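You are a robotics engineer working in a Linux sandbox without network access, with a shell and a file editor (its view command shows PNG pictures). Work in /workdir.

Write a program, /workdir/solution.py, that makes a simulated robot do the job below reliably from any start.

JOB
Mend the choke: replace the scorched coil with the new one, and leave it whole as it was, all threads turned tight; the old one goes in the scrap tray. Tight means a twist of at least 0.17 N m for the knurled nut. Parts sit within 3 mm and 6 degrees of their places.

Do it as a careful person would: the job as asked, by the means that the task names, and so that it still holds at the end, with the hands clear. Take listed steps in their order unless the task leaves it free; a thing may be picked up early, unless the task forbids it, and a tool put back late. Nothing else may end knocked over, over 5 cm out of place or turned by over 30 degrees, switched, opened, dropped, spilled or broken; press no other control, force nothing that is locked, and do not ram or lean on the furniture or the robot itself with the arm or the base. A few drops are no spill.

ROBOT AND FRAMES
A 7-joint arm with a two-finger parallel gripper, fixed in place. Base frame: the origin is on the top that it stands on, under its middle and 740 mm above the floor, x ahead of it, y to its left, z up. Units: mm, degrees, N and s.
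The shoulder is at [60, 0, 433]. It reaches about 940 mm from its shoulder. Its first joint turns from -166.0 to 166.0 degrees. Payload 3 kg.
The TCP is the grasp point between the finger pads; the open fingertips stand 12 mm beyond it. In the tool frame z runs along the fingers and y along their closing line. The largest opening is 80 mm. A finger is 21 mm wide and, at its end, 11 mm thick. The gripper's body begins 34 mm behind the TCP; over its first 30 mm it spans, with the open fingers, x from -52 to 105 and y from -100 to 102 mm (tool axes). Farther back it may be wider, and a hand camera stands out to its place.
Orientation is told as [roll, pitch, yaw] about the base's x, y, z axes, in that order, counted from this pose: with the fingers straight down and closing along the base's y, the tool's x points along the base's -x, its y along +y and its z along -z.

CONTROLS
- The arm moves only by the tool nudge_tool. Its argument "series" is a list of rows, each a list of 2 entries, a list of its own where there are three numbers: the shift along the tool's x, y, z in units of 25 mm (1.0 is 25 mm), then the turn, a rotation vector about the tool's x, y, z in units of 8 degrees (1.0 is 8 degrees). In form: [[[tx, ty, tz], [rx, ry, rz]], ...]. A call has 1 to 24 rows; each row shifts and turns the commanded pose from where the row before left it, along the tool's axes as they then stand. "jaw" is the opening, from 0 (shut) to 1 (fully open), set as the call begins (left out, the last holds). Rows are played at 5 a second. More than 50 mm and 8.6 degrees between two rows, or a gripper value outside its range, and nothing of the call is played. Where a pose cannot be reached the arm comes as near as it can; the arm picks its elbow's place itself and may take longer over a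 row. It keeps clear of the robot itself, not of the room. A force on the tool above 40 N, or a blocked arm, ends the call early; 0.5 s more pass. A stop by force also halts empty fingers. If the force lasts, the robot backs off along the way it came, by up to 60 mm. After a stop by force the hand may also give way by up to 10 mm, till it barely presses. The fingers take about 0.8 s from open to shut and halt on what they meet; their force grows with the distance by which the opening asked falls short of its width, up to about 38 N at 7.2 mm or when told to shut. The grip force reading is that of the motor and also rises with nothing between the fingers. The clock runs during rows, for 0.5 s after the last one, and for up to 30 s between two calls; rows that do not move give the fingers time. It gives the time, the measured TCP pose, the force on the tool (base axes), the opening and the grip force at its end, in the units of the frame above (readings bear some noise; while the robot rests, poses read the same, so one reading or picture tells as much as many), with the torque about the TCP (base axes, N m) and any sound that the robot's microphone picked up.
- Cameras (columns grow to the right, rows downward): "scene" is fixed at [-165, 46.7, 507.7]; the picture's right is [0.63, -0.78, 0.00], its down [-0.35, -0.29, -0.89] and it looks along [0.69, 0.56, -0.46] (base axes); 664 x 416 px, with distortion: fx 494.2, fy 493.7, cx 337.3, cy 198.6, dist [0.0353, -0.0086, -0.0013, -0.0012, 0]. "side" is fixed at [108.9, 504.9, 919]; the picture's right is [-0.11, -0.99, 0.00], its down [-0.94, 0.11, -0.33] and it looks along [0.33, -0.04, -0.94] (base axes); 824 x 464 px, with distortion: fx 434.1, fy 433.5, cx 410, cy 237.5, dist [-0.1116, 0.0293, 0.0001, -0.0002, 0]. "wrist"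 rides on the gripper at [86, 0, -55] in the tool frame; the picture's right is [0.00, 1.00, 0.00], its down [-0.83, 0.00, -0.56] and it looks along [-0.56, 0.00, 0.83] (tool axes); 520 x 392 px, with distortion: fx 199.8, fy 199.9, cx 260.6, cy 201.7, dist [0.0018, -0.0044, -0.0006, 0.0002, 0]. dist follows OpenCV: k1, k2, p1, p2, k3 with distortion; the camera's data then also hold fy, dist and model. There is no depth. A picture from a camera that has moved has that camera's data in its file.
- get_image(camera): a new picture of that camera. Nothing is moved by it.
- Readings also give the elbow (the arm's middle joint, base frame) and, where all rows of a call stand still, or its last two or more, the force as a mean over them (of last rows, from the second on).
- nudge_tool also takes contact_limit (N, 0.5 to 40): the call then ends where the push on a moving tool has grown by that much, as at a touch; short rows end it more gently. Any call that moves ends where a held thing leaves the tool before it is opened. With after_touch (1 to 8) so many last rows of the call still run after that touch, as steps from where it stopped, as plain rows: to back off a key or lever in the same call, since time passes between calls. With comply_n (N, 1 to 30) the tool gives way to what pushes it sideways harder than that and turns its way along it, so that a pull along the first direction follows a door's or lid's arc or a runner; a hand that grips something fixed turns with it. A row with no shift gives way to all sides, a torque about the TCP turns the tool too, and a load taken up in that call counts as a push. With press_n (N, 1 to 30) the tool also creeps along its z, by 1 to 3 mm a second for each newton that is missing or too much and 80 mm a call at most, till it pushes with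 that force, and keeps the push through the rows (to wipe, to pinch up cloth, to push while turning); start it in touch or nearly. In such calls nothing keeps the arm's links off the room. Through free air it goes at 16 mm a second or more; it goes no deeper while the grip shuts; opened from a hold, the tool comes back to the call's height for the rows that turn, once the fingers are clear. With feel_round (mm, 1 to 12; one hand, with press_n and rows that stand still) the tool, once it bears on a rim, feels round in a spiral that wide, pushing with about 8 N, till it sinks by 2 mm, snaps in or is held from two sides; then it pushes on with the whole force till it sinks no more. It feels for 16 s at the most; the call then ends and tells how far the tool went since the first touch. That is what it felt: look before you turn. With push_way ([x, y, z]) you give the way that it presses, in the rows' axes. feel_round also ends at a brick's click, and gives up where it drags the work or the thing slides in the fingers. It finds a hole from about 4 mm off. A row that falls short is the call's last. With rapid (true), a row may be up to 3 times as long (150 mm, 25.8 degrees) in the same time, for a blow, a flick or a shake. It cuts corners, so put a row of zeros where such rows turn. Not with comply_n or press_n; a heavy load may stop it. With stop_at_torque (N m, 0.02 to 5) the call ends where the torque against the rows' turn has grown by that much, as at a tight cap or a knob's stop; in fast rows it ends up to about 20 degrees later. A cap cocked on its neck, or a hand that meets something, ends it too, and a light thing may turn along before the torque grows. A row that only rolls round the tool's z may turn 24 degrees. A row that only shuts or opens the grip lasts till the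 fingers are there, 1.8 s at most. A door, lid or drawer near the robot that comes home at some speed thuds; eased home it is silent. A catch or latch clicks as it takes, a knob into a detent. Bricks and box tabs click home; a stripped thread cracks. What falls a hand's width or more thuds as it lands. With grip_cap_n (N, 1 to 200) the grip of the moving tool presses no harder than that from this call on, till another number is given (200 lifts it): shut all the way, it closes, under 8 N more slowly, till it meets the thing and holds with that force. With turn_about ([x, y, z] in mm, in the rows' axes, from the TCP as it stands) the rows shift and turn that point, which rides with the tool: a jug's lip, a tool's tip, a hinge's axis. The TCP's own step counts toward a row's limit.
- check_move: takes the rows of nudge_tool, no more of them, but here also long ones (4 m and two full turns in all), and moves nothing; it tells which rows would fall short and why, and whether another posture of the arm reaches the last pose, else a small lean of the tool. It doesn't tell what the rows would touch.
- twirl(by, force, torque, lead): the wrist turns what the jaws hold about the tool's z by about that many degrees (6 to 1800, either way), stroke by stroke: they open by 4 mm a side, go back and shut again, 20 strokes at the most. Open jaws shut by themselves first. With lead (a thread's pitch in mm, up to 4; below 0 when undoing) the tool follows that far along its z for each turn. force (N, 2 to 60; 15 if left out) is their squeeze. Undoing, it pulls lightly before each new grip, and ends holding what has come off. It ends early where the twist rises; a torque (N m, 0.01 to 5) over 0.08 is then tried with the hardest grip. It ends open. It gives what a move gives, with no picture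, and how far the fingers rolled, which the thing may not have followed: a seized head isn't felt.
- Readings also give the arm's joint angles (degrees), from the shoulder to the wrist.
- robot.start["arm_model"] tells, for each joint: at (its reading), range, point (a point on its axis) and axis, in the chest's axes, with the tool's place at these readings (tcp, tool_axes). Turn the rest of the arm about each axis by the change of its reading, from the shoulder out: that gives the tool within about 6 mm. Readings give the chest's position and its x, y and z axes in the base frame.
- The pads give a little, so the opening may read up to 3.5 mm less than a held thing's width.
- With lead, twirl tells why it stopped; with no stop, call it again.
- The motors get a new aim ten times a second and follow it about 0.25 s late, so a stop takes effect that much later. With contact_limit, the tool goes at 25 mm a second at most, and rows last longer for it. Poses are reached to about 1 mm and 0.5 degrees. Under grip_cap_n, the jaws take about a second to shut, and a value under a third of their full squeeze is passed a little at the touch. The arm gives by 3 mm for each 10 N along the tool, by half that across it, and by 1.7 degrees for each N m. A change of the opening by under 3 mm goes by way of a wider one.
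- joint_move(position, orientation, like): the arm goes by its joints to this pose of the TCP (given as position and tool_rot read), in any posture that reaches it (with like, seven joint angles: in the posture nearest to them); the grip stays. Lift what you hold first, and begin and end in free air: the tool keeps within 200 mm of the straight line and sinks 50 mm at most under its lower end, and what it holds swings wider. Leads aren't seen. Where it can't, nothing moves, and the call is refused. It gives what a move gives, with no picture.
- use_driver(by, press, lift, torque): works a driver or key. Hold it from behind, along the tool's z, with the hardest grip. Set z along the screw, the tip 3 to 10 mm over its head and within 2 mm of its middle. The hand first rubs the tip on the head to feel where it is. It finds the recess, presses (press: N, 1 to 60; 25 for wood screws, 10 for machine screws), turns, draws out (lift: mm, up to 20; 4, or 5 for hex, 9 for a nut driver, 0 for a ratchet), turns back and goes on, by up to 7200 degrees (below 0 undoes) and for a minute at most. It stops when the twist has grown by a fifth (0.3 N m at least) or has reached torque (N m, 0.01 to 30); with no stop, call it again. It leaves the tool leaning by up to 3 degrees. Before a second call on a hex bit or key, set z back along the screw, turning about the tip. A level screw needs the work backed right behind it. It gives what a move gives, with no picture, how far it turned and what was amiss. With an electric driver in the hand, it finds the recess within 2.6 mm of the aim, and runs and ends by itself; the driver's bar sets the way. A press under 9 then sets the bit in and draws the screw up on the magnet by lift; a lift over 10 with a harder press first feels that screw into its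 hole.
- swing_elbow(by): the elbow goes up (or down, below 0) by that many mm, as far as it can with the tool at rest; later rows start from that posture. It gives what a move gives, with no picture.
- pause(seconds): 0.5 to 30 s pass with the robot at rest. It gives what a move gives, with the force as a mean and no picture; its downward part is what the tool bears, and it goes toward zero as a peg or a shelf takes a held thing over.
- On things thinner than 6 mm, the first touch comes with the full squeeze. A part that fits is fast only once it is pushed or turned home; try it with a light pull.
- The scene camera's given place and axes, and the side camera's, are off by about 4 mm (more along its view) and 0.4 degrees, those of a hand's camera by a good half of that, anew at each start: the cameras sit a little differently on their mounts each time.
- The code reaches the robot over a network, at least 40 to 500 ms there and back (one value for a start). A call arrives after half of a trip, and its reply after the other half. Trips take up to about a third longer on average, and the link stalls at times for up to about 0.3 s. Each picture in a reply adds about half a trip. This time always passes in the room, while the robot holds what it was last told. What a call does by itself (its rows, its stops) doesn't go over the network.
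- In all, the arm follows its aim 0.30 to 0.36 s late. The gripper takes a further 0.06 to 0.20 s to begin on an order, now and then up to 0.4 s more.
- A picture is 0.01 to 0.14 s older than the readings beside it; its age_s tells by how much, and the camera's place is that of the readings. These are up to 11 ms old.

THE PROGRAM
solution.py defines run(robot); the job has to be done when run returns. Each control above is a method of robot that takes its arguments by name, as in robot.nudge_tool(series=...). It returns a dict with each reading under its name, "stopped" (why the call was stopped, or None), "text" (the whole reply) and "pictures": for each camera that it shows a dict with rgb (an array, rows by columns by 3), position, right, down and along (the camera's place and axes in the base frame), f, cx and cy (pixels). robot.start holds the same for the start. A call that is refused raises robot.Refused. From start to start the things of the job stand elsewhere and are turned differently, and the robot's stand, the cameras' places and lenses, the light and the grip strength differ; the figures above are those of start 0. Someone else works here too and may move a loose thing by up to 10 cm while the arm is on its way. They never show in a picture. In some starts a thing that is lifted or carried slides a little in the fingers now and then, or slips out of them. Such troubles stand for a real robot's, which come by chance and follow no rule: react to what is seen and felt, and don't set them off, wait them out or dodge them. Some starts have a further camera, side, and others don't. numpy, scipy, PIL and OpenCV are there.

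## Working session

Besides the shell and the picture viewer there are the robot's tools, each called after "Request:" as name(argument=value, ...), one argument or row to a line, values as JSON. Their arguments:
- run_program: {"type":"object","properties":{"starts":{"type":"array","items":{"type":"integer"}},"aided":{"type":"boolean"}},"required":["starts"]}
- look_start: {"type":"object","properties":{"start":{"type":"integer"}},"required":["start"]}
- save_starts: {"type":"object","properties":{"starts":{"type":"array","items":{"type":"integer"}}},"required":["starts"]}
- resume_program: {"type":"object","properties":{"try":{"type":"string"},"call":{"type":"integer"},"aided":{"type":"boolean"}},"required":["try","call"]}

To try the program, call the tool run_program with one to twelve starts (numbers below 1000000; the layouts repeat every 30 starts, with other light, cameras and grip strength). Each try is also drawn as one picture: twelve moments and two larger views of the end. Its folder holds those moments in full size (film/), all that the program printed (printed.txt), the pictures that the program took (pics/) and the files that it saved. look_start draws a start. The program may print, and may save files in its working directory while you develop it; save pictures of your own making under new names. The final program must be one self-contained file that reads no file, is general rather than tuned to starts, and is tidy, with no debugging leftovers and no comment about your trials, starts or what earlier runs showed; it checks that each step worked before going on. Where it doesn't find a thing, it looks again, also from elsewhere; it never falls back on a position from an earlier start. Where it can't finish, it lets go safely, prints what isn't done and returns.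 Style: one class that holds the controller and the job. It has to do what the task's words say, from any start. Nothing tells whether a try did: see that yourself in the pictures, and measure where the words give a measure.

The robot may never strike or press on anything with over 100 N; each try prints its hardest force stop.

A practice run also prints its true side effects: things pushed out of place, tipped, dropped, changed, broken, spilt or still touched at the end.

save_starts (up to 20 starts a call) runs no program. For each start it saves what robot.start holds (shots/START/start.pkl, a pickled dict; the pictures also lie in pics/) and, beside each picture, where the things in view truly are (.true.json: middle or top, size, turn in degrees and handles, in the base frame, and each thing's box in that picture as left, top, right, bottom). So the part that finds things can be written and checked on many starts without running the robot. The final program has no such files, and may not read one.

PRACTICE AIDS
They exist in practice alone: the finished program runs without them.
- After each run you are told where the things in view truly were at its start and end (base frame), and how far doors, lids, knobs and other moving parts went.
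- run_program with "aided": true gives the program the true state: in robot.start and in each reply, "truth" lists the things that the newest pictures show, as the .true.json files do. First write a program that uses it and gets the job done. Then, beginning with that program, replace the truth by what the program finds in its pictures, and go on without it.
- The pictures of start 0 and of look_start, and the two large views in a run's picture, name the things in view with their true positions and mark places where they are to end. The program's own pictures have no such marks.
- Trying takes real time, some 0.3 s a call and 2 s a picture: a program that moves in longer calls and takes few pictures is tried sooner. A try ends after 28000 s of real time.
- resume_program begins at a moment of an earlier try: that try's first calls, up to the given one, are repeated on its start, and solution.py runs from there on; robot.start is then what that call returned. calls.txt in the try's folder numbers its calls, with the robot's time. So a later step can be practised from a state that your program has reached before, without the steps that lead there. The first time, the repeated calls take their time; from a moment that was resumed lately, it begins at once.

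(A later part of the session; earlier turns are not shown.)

View /tmp/m.png

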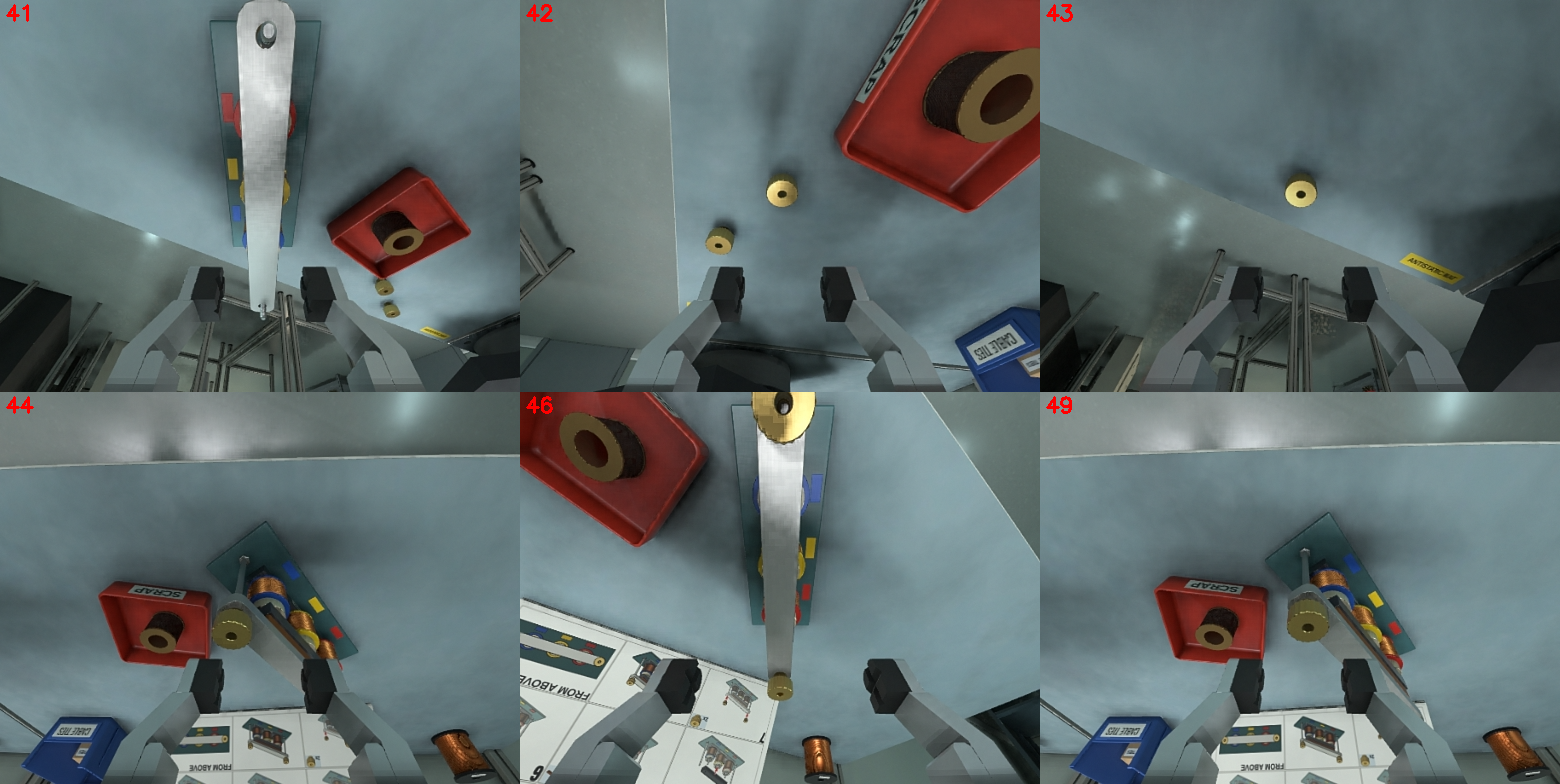

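```bash
cd /workdir && cmp solution.py dev/final_044.py && echo same && wc -l dev/p*.py solution.py && cat dev/build.sh
```

```text
same
   402 dev/p1_geom.py
    86 dev/p2_parts.py
   136 dev/p3_map.py
  1305 dev/p4_job.py
     7 dev/pics.py
  1929 solution.py
  3865 total
#!/bin/sh
# build.sh [final | slip DROPS SALT]
cd /workdir/dev
cat p1_geom.py p2_parts.py p3_map.py p4_job.py > ../solution.py
[ "$1" = final ] || cat spy.py >> ../solution.py
[ "$1" = slip ] && { cat exp_slip.py; echo "DROPS=$2; SALT=$3"; } >> ../solution.py
python3 -c "import ast;ast.parse(open('../solution.py').read())"
```

```bash
cd /workdir && sed -n 1,420p dev/p4_job.py
```

```text
# ----------------------------------------------------------------------------------------- arm

SHOULDER = np.array([60.0, 0.0, 433.0])
UPPER_ARM, FOREARM = 327, 393
WRIST_REACH = (225, 710)      # from the shoulder
ROLL_RANGE = (-98, 202)       # the wrist's range of yaw, counted from the hand's bearing
NUT_REACH = (310, 780)        # radii at which the hand can turn a nut with the fingers down
LEAN_RANGE = np.array([[-30, -32, 0], [30, 45, 0]])     # about the tool's axes, near the bench
CLAMP_MIDDLE = 96             # the height at which the whole choke is gripped
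OVER_CHOKE = 145              # a height of the TCP that clears the choke
OVER_ALL = 330                # and one that clears everything on the bench
CLUTTER = 105                 # the height allowed for what is seen to stand up, but is not known
TALL = 280                    # and the most that it may have
THREAD = 6.0                  # turns, of 1 mm each, from a stud's first thread to the nut's seat
TIGHT = 0.27
GRASP_PRICES = {"usual": 0, "square": 40, "rough": 200}
MOUNT_SLACK = (2, 2, 3, 0.2, 0.2, 0.2)
STUD_FEET = np.array([[x, 0, 0] for x in STUDS])
ATTEMPTS = [(0, 0, 0), (0, 0, 0), (0, 0, 0.5), (0, 0, -0.5),    # along, across, twist
            (1, 0, 0), (-1, 0, 0), (0, 1, 0), (0, -1, 0)]

Setback = InterruptedError    # an attempt went wrong; look again and retry


def bearing(point):
    point = np.asarray(point)
    return np.degrees(np.arctan2(point[..., 1], point[..., 0] - SHOULDER[0]))


def radius(point):
    point = np.asarray(point)
    return np.hypot(point[..., 0] - SHOULDER[0], point[..., 1])


def around(distance, direction, height):
    return at_height(SHOULDER + ray(direction) * distance, height)


def overreach(hand, shift=0):
    """How far the wrist is out of its reach, or bent too far back, with the hand in a pose, or in
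    each of many, or after each of many shifts."""
    point, fingers = hand[..., :3, 3] + shift, hand[..., :3, 2]
    back = SHOULDER - point + 207 * fingers
    along, across = -(back * fingers).sum(-1), np.linalg.norm(np.cross(back, fingers), axis=-1) - 88
    wrist = np.hypot(along, across)
    span = wrist.clip(*WRIST_REACH)
    corner = np.arccos((FOREARM ** 2 + span ** 2 - UPPER_ARM ** 2) / (2 * FOREARM * span))
    lean = np.arccos(np.clip(-fingers[..., 2], -1, 1))
    bend = np.degrees(corner - np.arctan2(across, along) + 0.3 * lean)
    return np.abs(wrist - span) + 3 * np.maximum(bend - 18, 0)


def reachable(hand):
    """The same pose, but leaning in or out as far as the arm needs to get there."""
    leans = np.arange(-45, 45.1, 0.5)
    hands = np.tile(hand, (len(leans), 1, 1))
    hands[:, :3, :3] = turn(np.outer(leans, ray(bearing(spot(hand)) + 90))) @ hand[:3, :3]
    return hands[np.argmin(np.abs(leans) + 60 * overreach(hands))]


def hand_at(point, yaw):
    return frame(point, turn(UP * yaw) @ FINGERS_DOWN)


def leaning(point, yaw, pitch):
    return nudged(hand_at(point, yaw), [0, 0, 0, 0, pitch, 0])


def unwound(point, yaw):
    """A yaw as the wrist counts it at a point, without a jump anywhere in its range."""
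    middle = bearing(point) + np.mean(ROLL_RANGE)
    return middle + wrap(yaw - middle)


def roll_left(point, yaw):
    """How far the wrist is from the nearer end of its range; below 0 it is beyond it."""
    return np.ptp(ROLL_RANGE) / 2 - np.abs(wrap(yaw - bearing(point) - np.mean(ROLL_RANGE)))


def yaw_of(hand):
    axes = hand[:3, :3] @ FINGERS_DOWN
    yaw = np.degrees(np.arctan2(axes[1, 0] - axes[0, 1], axes[0, 0] + axes[1, 1]))
    return float(unwound(spot(hand), yaw))


def lean_of(hand):
    """The turn about its own axes that has taken the hand from pointing straight down."""
    return turn_between(turn(UP * yaw_of(hand)) @ FINGERS_DOWN, hand[:3, :3])


def route(start, goal, step):
    """Poses of the hand along a straight line, close enough together to be rows."""
    first, last = (np.r_[spot(hand), yaw_of(hand), lean_of(hand)] for hand in (start, goal))
    change = last - first
    count = max(np.linalg.norm(change[:3]) / step, np.linalg.norm(change[3:]) / 8, 1)
    poses = [start]
    for between in np.linspace(first, last, int(np.ceil(count)) + 1)[1:]:
        pose = reachable(hand_at(between[:3], between[3]) @ frame(UP * 0, turn(between[4:])))
        leg = step_between(poses[-1], pose)
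        shares = np.linspace(0, 1, int(np.linalg.norm(leg[3:]) / 8.4) + 2)[1:]
        poses += [nudged(poses[-1], leg * share) for share in shares]
    return poses[1:]


@cache
def underside(opening, spacing=5):
    """Points on the lower faces of the fingers and of the gripper's body, on its sides and round
    the wrist, in the tool frame."""
    gap = opening / 2
    faces = [(-10, 10, gap, gap + 11, 12), (-10, 10, gap, gap + 19, -2),
             (-12, 12, gap, gap + 26, -11), (-13, 13, gap + 15, gap + 56, -22),
             (-28, 28, 0, 104, -33), (-40, 40, 0, 90, -42), (-52, 70, 0, 35, -45),
             (68, 98, 0, 22, -49)]
    faces += [(x, x, 0, y, z) for x, y in ((-52, 35), (-40, 90), (40, 90)) for z in (-70, -95)]
    wrist = ray(np.arange(0, 360, 30))[:, None] * 52 - np.outer(np.arange(120, 281, 20), UP)
    points = [(x, side * y, z) for x0, x1, y0, y1, z in faces for side in (-1, 1)
              for x in np.linspace(x0, x1, int(np.ceil((x1 - x0) / spacing)) + 1)
              for y in np.linspace(y0, y1, int(np.ceil((y1 - y0) / spacing)) + 1)]
    return np.vstack([points, *wrist])


def failures(part, pose):
    """A price for each time that about this pose has been of no use with the part."""
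    return sum(60 for other in part.tried
               if np.abs(other - pose)[:3, :3].max() < 0.5 and apart(spot(other), spot(pose)) < 40)


def righting(in_hand):
    """The lean that brings a held part as near to upright as the bench allows, and the tilt
    that is left."""
    wanted = turn_between(FINGERS_DOWN, in_hand[:3, :3].T)
    lean = wanted.clip(*LEAN_RANGE)
    return lean, float(np.linalg.norm(wanted - lean))


def standing(part, in_hand, foot, yaw):
    """The hand's pose that stands a held part on a point."""
    hand = hand_at(UP * 0, yaw) @ frame(UP * 0, turn(righting(in_hand)[0]))
    lowest = apply(hand @ in_hand, part.points)[:, 2].min()
    return frame(foot - at_height(apply(hand @ in_hand, part.waist), lowest), hand[:3, :3])


def grasps(part):
    """All the ways to have a loose part between the pads with the hand about upright.  Their kind
    is "usual" (as on the choke), "square" (pads flat on its sides) or "rough" (just anyhow), and
    leeway is how much higher the hand may stay."""
    shifts = [0] if part.round else np.linspace(-1, 1, 9) * (part.length / 2 - 12)
    pitches = range(-180, 180, 15) if part.round else range(-45, 46, 15)
    vectors = [[0, pitch, 0] for pitch in pitches] + [[-90, 0, 0], [90, 0, 0]]
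    ways = [("square", pose, pivoted(pose, part.waist, vector) @ frame(part.waist, FINGERS_DOWN))
            for pose in alike(part, part.pose) for vector in vectors]
    ways += [("usual", pose, pose @ part.grip) for pose in alike(part, part.pose)]
    waist = apply(part.pose, part.waist)
    ways += [("rough", part.pose, reachable(leaning(waist, heading(part.pose) + yaw, pitch)))
             for yaw in range(0, 360, 15 if part.round else 180) for pitch in range(-30, 46, 15)]
    for kind, pose, hand in ways:
        lean = lean_of(hand)
        if (hand[2, 2] > 0 or np.abs(lean - lean.clip(*LEAN_RANGE)).max() > 2
                or roll_left(spot(hand), yaw_of(hand)) < 0.5 * np.linalg.norm(lean)):
            continue
        width = float(np.ptp(apply(pose, part.points) @ hand[:3, 1]))
        price = GRASP_PRICES[kind] + 0.3 * np.linalg.norm(lean)
        if kind == "rough":
            price += 2 * (width - part.width)
        leeway = 3.5 if kind == "usual" else 12 * abs(hand[2, 2]) + 10 * abs(hand[2, 0]) - 1.5
        for shift in [0] if kind == "usual" else shifts:
            yield Record(kind=kind, pose=pose, hand=frame(pose[:3, 0] * shift) @ hand, width=width,
                         price=price + 0.5 * abs(shift), leeway=leeway)


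def tops(part):
    """Points on top of a loose part where a fingertip may press, the middle one first."""
    own = apply(part.pose, part.points)
    if part.round:
        top = own[own[:, 2] > own[:, 2].max() - 2]
        return top.mean(0) + 0.75 * np.vstack([UP * 0, top[::1 + len(top) // 8] - top.mean(0)])
    slices = [own[np.abs(part.points[:, 0] - share * part.length) < 6]
              for share in (0, -0.2, 0.2, -0.4, 0.4)]
    return [points[points[:, 2] > points[:, 2].max() - 2].mean(0) for points in slices]


class ChokeRepair:
    """The controller and the job."""

    def __init__(self, robot):
        self.robot, self.reading = robot, robot.start
        self.aim, self.doubt = self.tool(), 0.1
        self.mount = inverse(self.tool()) @ view_of(robot.start["pictures"]["wrist"]).camera
        self.views, self.trail = [], []
        self.choke = self.bench = self.free = None
        self.held = self.in_hand = None
        self.held_width, self.held_as_usual = 0.0, False
        self.nuts = [nut_on(x) for x in STUDS]
        self.bars = bars()
        self.rings = [ring_on(x) for x in LEGS]
        self.coils = [coil_on(x, "coil") for x in LEGS]
        self.new_coil, self.tray = coil_on(0, "new coil"), scrap_tray()
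        self.new_coil.place = self.tray.place = "lost"
        self.parts = [*self.nuts, *self.bars, *self.rings, *self.coils, self.new_coil, self.tray]

    # ---------------------------------------------------------------------------------- moving

    def tool(self):
        axes = Rotation.from_euler("xyz", self.reading["tool_rot"], degrees=True).as_matrix()
        return frame(self.reading["position"], axes @ FINGERS_DOWN)

    def yaw(self):
        return yaw_of(self.aim)

    def fell_short(self):
        return "out of reach" in self.reading["text"]

    def play(self, poses, **options):
        """Take the commanded pose through these poses; False if the arm stopped before the end."""
        for first in range(0, len(poses), 24):
            batch = poses[first:first + 24]
            steps = np.array([step_between(a, b) for a, b in zip([self.aim, *batch], batch)])
            rows = (steps.reshape(-1, 2, 3) / [[25], [8]]).round(5).tolist()
            self.reading = self.robot.nudge_tool(series=rows, **options)
            stopped = self.reading["stopped"] or self.fell_short()
            if stopped or "press_n" in options:
                self.aim, self.doubt = self.tool(), 4.0
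            else:
                self.aim = batch[-1]
                self.doubt += 0.3 * (np.linalg.norm(steps[:, :3], axis=1).sum() / 300) ** 2
            self.check_hold()
            if stopped:
                return False
            if np.linalg.norm(spot(self.tool()) - spot(self.aim)) > 18:
                self.doubt = 4.0
                return False
        return True

    def check_hold(self):
        part = self.held
        if part and self.reading["opening"] < self.held_width - 6:
            part.pose, part.place, self.held = self.tool() @ self.in_hand, "lost", None
            raise Setback(f"the {part.name} slipped out of the fingers")

    def reckon(self):
        """Rows are relative, so the commanded pose is reckoned; draw it to the measured one."""
        gain = self.doubt / (self.doubt + 1)
        self.aim = nudged(self.aim, gain * step_between(self.aim, self.tool()))
        self.doubt *= 1 - gain

    def sweep(self, poses, **options):
        """Go through poses in free air."""
        if not self.play(poses, **options):
            raise Setback("the arm was stopped on its way")
        self.reckon()

    def move(self, goal, step, **options):
        return self.play(route(self.aim, goal, step), **options)

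    def glide(self, goal, step=45, **options):
        self.sweep(route(self.aim, goal, step), **options)

    def home_in(self, goal):
        """Close what gap is left between the measured pose and a goal."""
        for _ in range(2):
            if np.linalg.norm(spot(self.tool()) - spot(goal)) > 1.2:
                self.doubt += 3
                self.reckon()
                self.move(goal, 2, contact_limit=5)

    def rise(self, height):
        if self.aim[2, 3] < height - 1:
            self.glide(lifted_to(self.aim, height), step=30 if self.held else 45)

    def roll(self, by, lead=0.0, **options):
        """Turn about the fingers (anticlockwise from above), once they have opened or shut;
        lead is a rise at the end."""
        count = max(1, int(np.ceil(abs(by) / 23.9)))
        poses = [nudged(self.aim, [0, 0, 0, 0, 0, -by * (i + 1) / count]) for i in range(count)]
        if "jaw" in options:
            poses.insert(0, self.aim)
        if lead:
            poses.append(raised(poses[-1], lead))
        return self.play(poses, **options)

    def set_jaw(self, opening):
        self.play([self.aim] * 2, jaw=min(opening / 80, 1))

    def lower(self, goal, careful, force=3.0, fine=2.0):
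        """Go down to a pose, the last stretch slowly; True if something was touched."""
        brink = raised(goal, careful)
        poses = route(self.aim, brink, 5) if self.aim[2, 3] > brink[2, 3] + 1 else [self.aim]
        return not self.play(poses + route(poses[-1], goal, fine), contact_limit=force)

    def by_joints(self, point, roll):
        """Go by the joints into a posture with the elbow upright; False if there is no way."""
        towards = float(bearing(point))
        try:
            self.reading = self.robot.joint_move(
                position=point.tolist(), orientation=[0, 0, float(wrap(towards + roll))],
                like=[towards, -15, 0, 145, 0, 50, -roll])
        except self.robot.Refused:
            return False
        self.aim, self.doubt = self.tool(), 1.0
        return True

    def swing(self, point):
        """Go to a point high over the bench; if the stand's mast is in the way, pass inside it."""
        towards = bearing(spot(self.aim))
        detours = [around(200, towards + side, 700) for side in (35, 70, 0, -35, -70)]
        if not self.by_joints(point, -90):
            if not any(self.by_joints(via, -90) and self.by_joints(point, -90) for via in detours):
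                raise Setback("the arm finds no way to the bench")

    def untwist(self, cramped=False):
        """Take up the plain posture again if it is cramped, or if a joint has turned over.  Where
        the hand cannot rise straight up for that, the whole arm rises about its shoulder."""
        angles = self.reading["joint angles"]
        if cramped or (angles[1] < -10 and abs(angles[2]) > 80) or abs(angles[4]) > 100:
            if not self.move(lifted_to(self.aim, max(self.aim[2, 3], OVER_ALL)), 45):
                axis = ray(bearing(spot(self.aim)) - 90)
                self.sweep([pivoted(np.eye(4), SHOULDER, axis * by) @ self.aim
                            for by in np.linspace(2.5, 25, 10)], contact_limit=5)
            self.swing(around(410, bearing(spot(self.aim)), 390))

    def least_height(self, goal):
        """OVER_ALL if the way to a pose passes closer to something tall than its ends lie."""
        if self.free is None:
            return 0
        way = look_up(room(~self.free), np.linspace(spot(self.aim), spot(goal), 30))
        return OVER_ALL * (way.min() < min(way[0], way[-1], 100) - 25)

    def travel(self, goal, **options):
        """Take the empty hand up, across and down to a pose in free air."""
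        self.untwist()
        turning = yaw_of(goal) - self.yaw()
        if apart(spot(self.aim), spot(goal)) > 15 or abs(turning) > 10:
            height = max(OVER_CHOKE, goal[2, 3], self.least_height(goal))
            self.rise(height)
            if abs(turning) > 45:
                low, high = bearing(spot(self.aim)) + np.array(ROLL_RANGE)
                self.roll(np.clip(yaw_of(goal), low, high) - self.yaw())
            self.glide(lifted_to(goal, height), **options)
            if height - goal[2, 3] < 1:
                return
        self.glide(goal, step=30, **options)

    def carry(self, goal, floor=30):
        """Take the held part to just above a pose of the hand, as low as the things on the way
        allow, so that it cannot fall far."""
        relief = np.maximum(spread(self.relief(), 15), floor)
        points = np.vstack([underside(self.held_width, 10), apply(self.in_hand, self.held.points)])
        way = [self.aim, *route(self.aim, goal, 30)]
        need = np.array([hand[2, 3] + overlap(relief, apply(hand, points)) + 12 for hand in way])
        need = np.maximum(maximum_filter1d(need, 3), self.least_height(goal))
        need[0] = max(need[0], self.aim[2, 3])
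        heights = np.minimum(np.maximum.accumulate(need), np.maximum.accumulate(need[::-1])[::-1])
        poses = [self.aim]
        for hand, height in zip(way, heights):
            poses += route(poses[-1], lifted_to(hand, height), 40)
        self.sweep(poses[1:])

    def nearest_yaw(self, point, yaws):
        yaws = [float(unwound(point, yaw)) for yaw in yaws if roll_left(point, yaw) >= 0]
        return min(yaws, key=lambda yaw: abs(yaw - self.yaw()))

    # ---------------------------------------------------------------------------------- seeing

    def look(self):
        view = view_of(self.robot.get_image(camera="wrist")["pictures"]["wrist"])
        view.tool = self.tool()
        view.camera = view.tool @ self.mount
        mask_hand(view, view.tool, self.reading["opening"])
        return view

    def look_round(self, point, facing):
        """Pictures from one point, with the hand turned to each side that the wrist allows."""
        yaws = sorted(unwound(point, yaw) for yaw in facing + np.arange(0, 360, 90)
                      if roll_left(point, yaw) >= 0)
        views = []
        for yaw in yaws[::1 if self.yaw() < np.mean(yaws) else -1]:
            self.travel(hand_at(point, yaw), jaw=1)
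            views.append(self.look())
        return views

    def reseat_camera(self, step, views):
        self.mount = nudged(self.mount, step)
        for view in views:
            view.camera = view.tool @ self.mount

    def assembly(self, *without):
        """The core and the parts that are on it, in the choke's frame."""
        seated = [part for part in self.parts
                  if part.place == "seat" and not any(part is other for other in without)]
        return placed(CORE) + [(frame(part.seat + UP * part.off), solid)
                               for part in seated for solid in part.solids]

    def seat_of(self, part):
        return self.choke @ frame(part.seat + UP * part.off)

    def off_seat(self, part, pose):
        return np.linalg.norm(spot(pose) - spot(self.seat_of(part)))

    def loose(self, without=None):
        """The parts that lie about at known places, in the base frame."""
        return [(part.pose, solid) for part in self.parts for solid in part.solids
                if part.place in ("bench", "tray", "astray") and part is not without]

    def scene(self, without=None):
        """Everything whose place is known, in the base frame."""
        choke = [(self.choke @ pose, solid) for pose, solid in self.assembly(without)]
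        return choke + self.loose(without)

    def relief(self, without=None, rim=CLUTTER):
        """The known things, and the unknown ones rising steeply from the height of their rims."""
        unknown = np.clip(2 * room(self.free), rim, TALL) * ~self.free
        return np.maximum(relief_of(self.scene(without)), unknown)

    def search_choke(self, views, centre, reach, mount_slack=(0,) * 6):
        """The best fit of the choke within reach of a point, or None if there is no good one."""
        body = self.assembly()
        poses = candidates(views, body, [(np.eye(4), range(0, 180, 3))], centre, reach,
                           3, 2 + reach // 100)
```

```bash
cd /workdir && sed -n 420,860p dev/p4_job.py
```

```text
                           3, 2 + reach // 100)
        if self.choke is not None:
            facing = heading(self.choke)
            poses = [self.choke] + [upright(spot(pose), facing + wrap(heading(pose) - facing, 180))
                                    for pose in poses]
        fits = [fit(views, body, pose, (5, 5, 0, 0, 0, 3), (), mount_slack) for pose in poses]
        best = max(fits, key=lambda found: found.score + 0.03 * (found is fits[0]))
        return best if best.score > 0.38 and best.count > 250 else None

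    def check_choke(self, view):
        """A setback, and a new study, if the picture does not show the choke where it was."""
        found = self.search_choke([view], spot(self.choke), 125)
        if found:
            feet = apply(inverse(self.choke) @ found.pose, STUD_FEET)
            if np.abs(feet - STUD_FEET).max() <= 2.5:
                return
        self.study_choke()
        raise Setback("the choke was not where it had been")

    def weigh_up(self, part, views, pose, slack):
        """Fit a part; its score is nil unless enough of it shows, in the right colour, and clear
        of the bench and of the other things."""
        others = [(place, solid) for place, solid in self.scene(part) if not solid.hollow]
        found = fit(views, placed(part.solids), pose, slack, others)
        inner = apply(found.pose, part.face - 4 * UP)
        sunk = apply(found.pose, part.points)[:, 2].min() < -4.5 or (
            part is not self.tray and hidden(inner, inner + 0.01 * UP, others).mean() > 0.3)
        face = apply(found.pose, part.face)
        if sunk or found.count < 40 or not part.tint(*colour_at(views, face)):
            found.score = 0.0
        return found

    def see(self, part, views, centre, reach):
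        """Find a part that stands on the bench within reach of a point."""
        tray = part is self.tray
        yaws = [0] if part.round else range(0, 90 if tray else 180, 3)
        poses = candidates(views, placed(part.solids), [(np.eye(4), yaws)], centre, reach,
                           3 if tray else 2, 6, part.tint)
        if part.place == "bench":
            poses.append(part.pose)
        slack = (6, 6, 0, 0, 0, 0 if part.round else 4)
        taken = relief_of(self.scene(part)) > 6
        fits = [self.weigh_up(part, views, pose, slack) for pose in poses
                if tray or not look_up(taken, spot(pose))]
        fits = [found for found in fits if found.score > (0.3 if tray else 0.42)]
        if not fits:
            return False
        best = max(fits, key=lambda found: (
            found.score - 0.0007 * min(apart(spot(found.pose), centre), 150)))
        part.pose, part.place = best.pose, "bench"
        return True

    def was_there(self, part, found):
        """Whether a weak fit off the clear bench suits the first pictures too, as a label would."""
        if merit(found) > 0.5 or look_up(self.bench, spot(found.pose)):
            return False
        before = fit(self.views, placed(part.solids), found.pose, (2, 2, 2, 3, 3, 0), self.scene())
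        return before.score > 0.5 * found.score

    def locate(self, part, views, centre, reach, *guesses):
        """The best fits, at different places, of a part that may have come to rest in any way.
        Close by it may lie on anything; what has rolled far is down on the bench.  Glints can
        mislead as to how a round part lies, so those get a second search."""
        relief = relief_of(self.scene(part))
        support = np.minimum(spread(relief, part.length / 2) + 3, 115 if reach < 200 else 5)
        limits = np.dstack([relief - part.width / 2, support])
        slack = (4, 4, 4, 10, 10, 0) if part.round else (4, 4, 4, 10, 3, 3)
        beyond = room(self.bench | self.free)

        def search(centre, reach):
            poses = candidates(views, placed(part.solids), attitudes(part), centre, reach, 2.5, 25,
                               part.tint, limits)
            poses += [pose for pose in (self.seat_of(part), *guesses)
                      if apart(spot(pose), centre) < reach + 15]
            fits = [self.weigh_up(part, views, pose, slack) for pose in poses]
            best = []
            for found in sorted(fits, key=merit, reverse=True):
                point = spot(found.pose)
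                if (merit(found) > 0.2 and look_up(beyond, point) < 15
                        and all(apart(point, spot(other.pose)) > 25 for other in best)
                        and not self.was_there(part, found)):
                    best.append(found)
            return best[:3]

        fits = search(centre, reach)
        if part.round:
            fits = [max([found, *search(spot(found.pose), 20)], key=merit) for found in fits]
        return sorted(fits, key=lambda found: (
            -merit(found) - 0.15 * look_up(self.free, spot(found.pose))))

    def settle(self, part, pose):
        """Note where a part has been found."""
        pose = min(alike(part, pose), key=tilt)
        lowest = apply(pose, part.points)[:, 2].min()
        part.pose, part.place = raised(pose, -lowest if lowest < 2 else 1), "astray"
        if tilt(pose) < 6 and lowest < 2 and pose[2, 3] < 3:
            part.pose, part.place = upright(at_height(spot(pose), 0), heading(pose)), "bench"
        elif tilt(pose) < (8 if part.round else 3) and self.off_seat(part, part.pose) < 3.5:
            part.place = "seat"

    def on_seat(self, part, views):
        slack = (2, 2, 2, 0, 0, 0) if part.round else (2, 2, 2, 0, 2, 1)
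        found = self.weigh_up(part, views, self.seat_of(part), slack)
        return found.score > 0.35 and self.off_seat(part, found.pose) < 3

    def look_over(self, point, height):
        """Pictures all round from as nearly above a point as the hand can turn freely."""
        clear = self.bench & (radius(GRID) > 330) & (radius(GRID) < 800 - height / 4)
        spots = GRID[clear & ((room(~self.free) > 100) | (height >= OVER_ALL))]
        nearest = spots[np.linalg.norm(spots - at_height(point, 0), axis=1).argmin()]
        return self.look_round(at_height(nearest, height), bearing(nearest) + 5)

    def hunt(self, part):
        """Look for a lost part from above where it last was, then from further up and off.  If
        it shows clearly nowhere, a doubtful sighting is followed up, but three times at most."""
        last = apply(part.pose, part.waist)
        stations = [(last, 165, 140), (last, OVER_ALL, 330), (last, 200, 180)]
        stations += [(around(520, np.clip(bearing(last) + side, -100, 95), 0), OVER_ALL, 350)
                     for side in (0, 40, -40)]
        doubtful = []
        for centre, height, reach in stations:
            views = self.look_over(centre, height)
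            for found in self.locate(part, views, centre, reach):
                point = apply(found.pose, part.waist)
                if height > 165 or apart(point, centre) > 70:
                    if merit(found) < (0.25 if height > 165 else 0.3):
                        continue
                    views = self.look_over(point, 165)
                    closer = self.locate(part, views, point, 30, found.pose)
                    found = max(closer, key=merit, default=None)
                if found and merit(found) > 0.38:
                    self.settle(part, found.pose)
                    return self.recheck_near(part, views)
                if found and merit(found) > 0.3:
                    doubtful.append(found)
        part.doubts += 1
        if not doubtful or part.doubts > 3:
            raise RuntimeError(f"the {part.name} is nowhere to be seen")
        self.settle(part, min(doubtful, key=lambda found: apart(spot(found.pose), last)).pose)

    def recheck_near(self, part, views):
        """A part that fell or was dragged may have knocked its neighbours aside."""
        for other in self.parts:
            near = 60 + (part.length + other.length) / 2
            if (other.place == "bench" and other is not part
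                    and apart(spot(other.pose), spot(part.pose)) < near):
                self.see(other, views, spot(other.pose), 50)

    def first_bearing(self):
        """Toward the reddest spot in the first pictures, which is likely to be the tray."""
        redness = np.zeros(GRID.shape[:2], np.float32)
        for picture in self.robot.start["pictures"].values():
            view = view_of(picture)
            where = project(view, GRID + UP * 15)
            r, g, _ = sample(view.image, where, border=cv2.BORDER_CONSTANT).T
            redness += (r > 1.6 * g + 10).T
        redness = cv2.GaussianBlur(redness, (0, 0), 30 / CELL) * (radius(GRID) < 850)
        return float(bearing(GRID.reshape(-1, 3)[redness.argmax()])) if redness.any() else 0.0

    def survey(self):
        """Look all round from above until the choke, the new coil and the tray are found."""
        self.rise(390)
        first = self.first_bearing()
        for towards in np.clip(first + np.array([0, 50, -50, 100, -100]), -100, 95):
            self.swing(around(410, towards, 390))
            views = self.look_round(spot(self.aim), self.yaw())
            self.views += views
            centre = around(500, towards, 0)
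            found = self.choke is None and self.search_choke(views, centre, 400, MOUNT_SLACK)
            if found:
                self.choke = found.pose
                self.reseat_camera(found.mount, self.views)
            if self.choke is not None:
                wanted = [part for part in (self.tray, self.new_coil) if part.place == "lost"]
                if all([self.see(part, views, centre, 450) for part in wanted]):
                    return
        raise RuntimeError("the choke, the new coil and the tray were not all found")

    def study_choke(self):
        """Look at the choke from above and then from several sides: this places it, and the camera
        on the hand.  Parts that were put back may sit a little off, so they are left out."""
        for side in (0, 180, 90):
            point = at_height(spot(self.choke), OVER_ALL)
            yaw = self.nearest_yaw(point, self.yaw() + side + np.array([0, 70]))
            self.travel(hand_at(point, yaw))
            overview = self.look()
            found = self.search_choke([overview], spot(self.choke), 200)
            if found:
                break
        else:
            raise Setback("the choke is not where it was")
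        self.choke = found.pose
        views = self.look_round(at_height(spot(self.choke), 175), heading(self.choke))
        put_back = [part for part in self.parts if part.pose is not None and part.place == "seat"]
        covers = [(self.seat_of(part), solid) for part in put_back for solid in part.solids]
        found = fit(views, self.assembly(*put_back), self.choke, (5, 5, 0, 0, 0, 3), covers,
                    MOUNT_SLACK, spans=(14, 8, 4, 2.5))
        if found.score < 0.42:
            raise Setback("the choke does not look the same from all sides")
        self.choke = found.pose
        if self.bench is None:
            self.views += [overview, *views]
        self.reseat_camera(found.mount, self.views)
        return views

    def scorched_leg(self, views):
        """The index of the coil whose winding is darkest, as seen from the choke's long sides."""
        sideways = [view for view in views
                    if abs(wrap(heading(view.tool) - heading(self.choke), 180)) > 45]
        winding = ray(np.arange(0, 360, 15))[:, None] * 22 + np.outer([6, 12, 18, 24], UP)

        def brightness(coil, view):
            points = apply(self.choke, winding.reshape(-1, 3) + coil.seat)
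            return colour_at([view], points[~hidden(points, spot(view.camera), self.scene())])[0]

        return int(np.argmin([max(brightness(coil, view) for view in sideways)
                              for coil in self.coils]))

    # -------------------------------------------------------------------------------- planning

    def seat_yaws(self, part):
        """Bars are held lengthwise, and the same way round each time; rings and coils askew,
        which keeps the camera off the studs."""
        point = spot(self.seat_of(part))
        if part.threaded:
            return [float(bearing(point) + ROLL_RANGE[1])]
        for sides in ([part.facing], (35, 145, 215, 325) if part.round else (0, 180)):
            yaws = [heading(self.choke) + side for side in sides if side is not None]
            yaws = [float(unwound(point, yaw)) for yaw in yaws if roll_left(point, yaw) >= 0]
            if yaws:
                return yaws

    def booked(self, part, rim=CLUTTER):
        """The relief, with the other parts' places and the room that the fingers need there."""
        relief = self.relief(part, rim)
        for other in self.parts:
            pose = other.pose if other.place == "bench" else other.park
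            if other is not part and other is not self.tray and pose is not None:
                area = stamp(patch(pose, other.length, other.width))
                area |= stamp(patch(pose, 22, other.width + 30))
                relief = np.maximum(relief, area * np.float32(other.height))
        return relief

    def parking_costs(self, part, in_hand, feet, yaw, reliefs):
        """What speaks against standing a part at these points.  There should be room for the
        next grip too: the usual one or, till the part is upright, one that leans either way."""
        hand = standing(part, in_hand, UP * 0, yaw)
        hands = [(np.inf, hand)]
        if righting(in_hand)[1] > 20:
            hands += [(200, leaning(spot(hand), yaw, pitch)) for pitch in LEAN_RANGE[:, 1]]
        elif not np.allclose(in_hand, inverse(part.grip), atol=0.1):
            hands += [(500, upright(UP * 0, yaw) @ part.grip)]
        own = apply(hand @ in_hand, part.points[::4])
        edge = look_up(room(~self.bench), feet[:, None] + own).min(1)
        cost = np.where(edge < 14, np.inf, 3 * np.maximum(45 - edge, 0))
        for tried in part.tried:
            cost += 160 * (np.linalg.norm((feet - spot(tried))[:, :2], axis=1) < 40)
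        cost[roll_left(feet, yaw) < 12 + 0.5 * np.linalg.norm(lean_of(hand))] = np.inf
        for most, pose in hands:
            points = np.vstack([own, apply(pose, underside(part.width + 14, 12))])
            points[:, 2] = np.maximum(points[:, 2] - 3, 0.5)
            cost[overreach(pose, feet) > 0] += most
            for price, relief in reliefs:
                left = np.isfinite(cost)
                clash = overlap(relief, feet[left, None] + points) > 0
                cost[left] += np.where(clash, min(price, most), 0)
        return cost

    def lanes(self, part):
        """Where the bars that come off after a part will pass while it lies on the bench."""
        lanes = np.zeros(GRID.shape[:2], np.uint8)
        for bar in self.bars:
            if bar.park is not None and bar.seat[2] < part.seat[2]:
                ends = [patch(pose, bar.length, bar.width + 30)
                        for pose in (self.seat_of(bar), bar.park)]
                cv2.fillConvexPoly(lanes, cv2.convexHull(cells(np.vstack(ends))), 5)
        return lanes

    def plan_parking(self, part, in_hand, origin, yaws):
        """A clear spot on the bench near the origin, with a clear way to it and little turning;
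        None if there is none."""
        relief = self.booked(part)
        reliefs = [(price, spread(relief, by)) for price, by in ((np.inf, 5), (120, 10), (50, 20))]
        reliefs += [(300, spread(self.booked(part, TALL), 10)), (250, self.lanes(part))]
        feet = GRID[::2, ::2][(self.bench & (relief == 0))[::2, ::2]]
        feet = feet[(radius(feet) > 280) & (radius(feet) < 750)]
        cost = np.linalg.norm(feet - at_height(origin, 0), axis=1)
        cost += 3 * np.abs(radius(feet) - radius(feet).clip(330, 660))
        others = relief_of(self.loose(part)) > 16
        for blocked, wanted, price in ((~self.free, 100, 4), (others, 50, 2)):
            way = look_up(room(blocked), np.linspace(origin, feet, 12))
            cost += price * np.maximum(min(way[0, 0], wanted) - way.min(0), 0)
        best = (np.inf, None)
        for yaw in yaws[0] + np.array(sorted(range(0, 360, 15), key=lambda by: abs(wrap(by)))):
            turning = np.min([np.abs(unwound(feet, yaw) - other) for other in yaws], axis=0)
            total = cost + 0.8 * turning
            near = total < best[0]
            if near.any():
                total = total[near] + self.parking_costs(part, in_hand, feet[near], yaw, reliefs)
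                if total.min() < best[0]:
                    best = (total.min(), upright(feet[near][total.argmin()], yaw))
        return best[1]

    def plan_layout(self, ring):
        """Places for all that comes off.  The last bar to come off gets the nearest one, so that
        nothing is carried over the others; on a crowded bench the longest goes first."""
        for bars in (self.bars[::-1], self.bars):
            parts = [*bars, ring, *self.nuts]
            for part in parts:
                part.park = None
            for part in parts:
                part.park = self.plan_parking(part, inverse(part.grip), spot(self.seat_of(part)),
                                              self.seat_yaws(part))
            if all(part.park is not None for part in parts):
                return
        raise RuntimeError("there is no room on the bench for the parts")

    def find_parking(self, part, in_hand, hand):
        """Keep a part's place if it suits this grip, or else take another; False if none does."""
        if part.park is not None:
            foot, yaw, reliefs = spot(part.park), heading(part.park), [(np.inf, self.booked(part))]
            if self.parking_costs(part, in_hand, foot[None], yaw, reliefs)[0] <= 150:
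                return True
        park = self.plan_parking(part, in_hand, spot(hand), [yaw_of(hand)])
        if park is not None:
            part.park = park
        return park is not None

    def plan_grasp(self, part):
        """The grasp that is clear of other things and does most to get the part upright, or None.
        A makeshift one needs a place where the part can be put down again."""
        relief, wide = self.relief(part, 0), spread(self.relief(part, TALL), 10)
        usual = heading(part.park) if part.park is not None else self.yaw()
        options = []
        for grasp in grasps(part):
            points = apply(grasp.hand, underside(round(grasp.width) + 14))
            lift = max(overlap(relief, points) + 1.5, 0)
            hand = grasp.hand = raised(grasp.hand, lift)
            grasp.price += (2 * righting(inverse(hand) @ grasp.pose)[1]
                            + 20 * (overlap(wide, points) > lift)
                            + 0.04 * abs(wrap(yaw_of(hand) - usual)) + failures(part, hand))
            if lift <= grasp.leeway and grasp.price < 600 and not overreach(hand):
                options.append(grasp)
        for grasp in sorted(options, key=lambda grasp: grasp.price)[:4]:
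            in_hand = inverse(grasp.hand) @ grasp.pose
            if grasp.kind == "usual" or self.find_parking(part, in_hand, grasp.hand):
                return grasp
        return None

    def fingertips(self, part, tips, yaws, reliefs):
        """The poses of the shut fingers, with their end at one of these points (best the first),
        that are least in the way, and a price for each."""
        options = []
        for tip, yaw, pitch in product(tips, yaws, range(-30, 46, 15)):
            if roll_left(tip, yaw) > 25:
                hand = reachable(leaning(tip + 12 * UP, yaw, pitch))
                hand[:3, 3] += tip - apply(hand, [-10 * np.sign(pitch), 0, 12])
                points = apply(hand, underside(0))
                hard, soft = (max(overlap(relief, points), 0) for relief in reliefs)
                price = 0.6 * (180 - tilt(hand)) + apart(tip, tips[0]) + failures(part, hand)
                if hard < 30 and overreach(hand) < 3:
                    options.append((price + 10 * hard + min(soft, 40), hand))
        return sorted(options, key=lambda option: option[0])[:6]

    def crowding(self, part, shifts):
        """What would speak against gripping a part after each of these shifts."""
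        relief, waist = spread(self.relief(part, 0), 5), apply(part.pose, part.waist)
        cost = np.full(shifts.shape[:-1], 300.0)
        options = list(grasps(part))
        for grasp in options[::1 + len(options) // 250]:
            highest = raised(grasp.hand, grasp.leeway - 1.5)
            points = apply(highest, underside(round(grasp.width) + 14, 10))
            better = (cost > grasp.price) & (overreach(grasp.hand, shifts) == 0)
            clear = overlap(relief, shifts[better][:, None] + points) <= 0
            cost[better] = np.where(clear, grasp.price, cost[better])
        cost -= 0.7 * np.minimum(look_up(room(relief > waist[2]), waist + shifts), 90)
        return cost + 3 * np.maximum(40 - look_up(room(~self.bench), waist + shifts), 0)

    def plan_drag(self, part):
        """How the shut fingers can bring a part to where they get round it: by pressing on its top,
        which works best across a bar, or by pushing from behind."""
        reliefs = [self.relief(part, 0), spread(self.relief(part, TALL), 10)]
        own, waist = apply(part.pose, part.points), apply(part.pose, part.waist)
        on_top = self.fingertips(part, tops(part), range(0, 360, 15), reliefs)
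        ways, lengths = np.arange(0, 360, 15), np.arange(0, 151, 10)
        shifts = lengths[:, None] * ray(heading(part.pose) + ways)[:, None]
        costs = self.crowding(part, shifts)
        costs = (costs + np.roll(costs, 1, 1) + np.roll(costs, 2, 1)) / 3 + 0.3 * lengths
        costs[:, :3] = np.inf
        best = Record(cost=np.inf)
        for way, steps, cost in zip(ways, shifts, costs):
            facing = heading(part.pose) + way
            lengthwise = 1 if part.threaded else abs(ray(way)[0]) * (not part.round)
            options = [(price + 20 + 90 * lengthwise, hand, 0) for price, hand in on_top]
            if part.round or way % 90 == 0:
                behind = waist + ray(facing) * (((own - waist) @ ray(facing)).min() - 20)
                tip = at_height(behind, own[:, 2].min() + 3)
                pushers = self.fingertips(part, [tip], facing + np.arange(0, 360, 90), reliefs)
                options += [(price, hand, 8) for price, hand in pushers]
            mark = upright(waist, facing)
            for price, hand, gap in options:
                points = np.vstack([own + UP, apply(hand, underside(0))])
                clashes = (look_up(reliefs[0], steps[:, None] + points) > points[:, 2]).sum(1)
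                blocked = (clashes > clashes[0] + 2) | (overreach(hand, steps) > 3)
                total = cost + price + failures(part, mark) + 250 * np.maximum.accumulate(blocked)
                if total.min() < best.cost:
                    best = Record(cost=total.min(), hand=hand, mark=mark, gap=gap,
                                  shift=steps[total.argmin()])
        if best.cost == np.inf:
            raise RuntimeError(f"the {part.name} lies where the fingers cannot get at it")
        part.tried += [best.hand, best.mark]
        return best

    def plan_scrapping(self, coil, foot):
        """The hand's pose that stands the held coil in the tray, clear of the things round it and
        with the camera clear of the robot."""
        relief = spread(self.relief(self.tray), 15)
        hands = [reachable(standing(coil, self.in_hand, foot, yaw))
                 for yaw in self.yaw() + np.arange(0, 360, 15) if roll_left(foot, yaw) > 10]
        return min(hands, key=lambda hand: (
            abs(yaw_of(hand) - self.yaw()) + 5 * failures(coil, hand)
            + 20 * max(overlap(relief, apply(hand, underside(58, 10))), 0)
            + 4 * max(220 - radius(spot(hand @ self.mount)), 0)))

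    def nuts_in_reach(self, centres, yaw, spare=0):
        reach = np.array([radius(centres + ray(yaw) * x) for x in STUDS])
        return (reach.min(0) >= NUT_REACH[0] + spare) & (reach.max(0) <= NUT_REACH[1] - spare)

    def plan_slide(self):
        """Two poses of the choke, after a swing about one end and after a straight shift, that
        bring both nuts within reach by a short and clear way."""
        low, high = room(~self.bench | (relief_of(self.loose()) > 0)), room(~self.free)
        rim = loop(rectangle(240, 84), 0)[::3, :3]
        least = min(look_up(low, apply(self.choke, rim)).min(), 14)
        best = (np.inf, None)
        for end, twist in product((-120, 120), range(-60, 61, 10)):
            swing = [pivoted(self.choke, [end, 0, 0], UP * by) for by in np.linspace(0, twist, 6)]
            origin, facing = spot(swing[-1]), heading(swing[-1])
            goals = plan_grid(origin, 160, 8).reshape(-1, 3)
            goals = goals[self.nuts_in_reach(goals, facing, 12)]
            if len(goals) and all(look_up(low, apply(pose, rim)).min() >= least for pose in swing):
```

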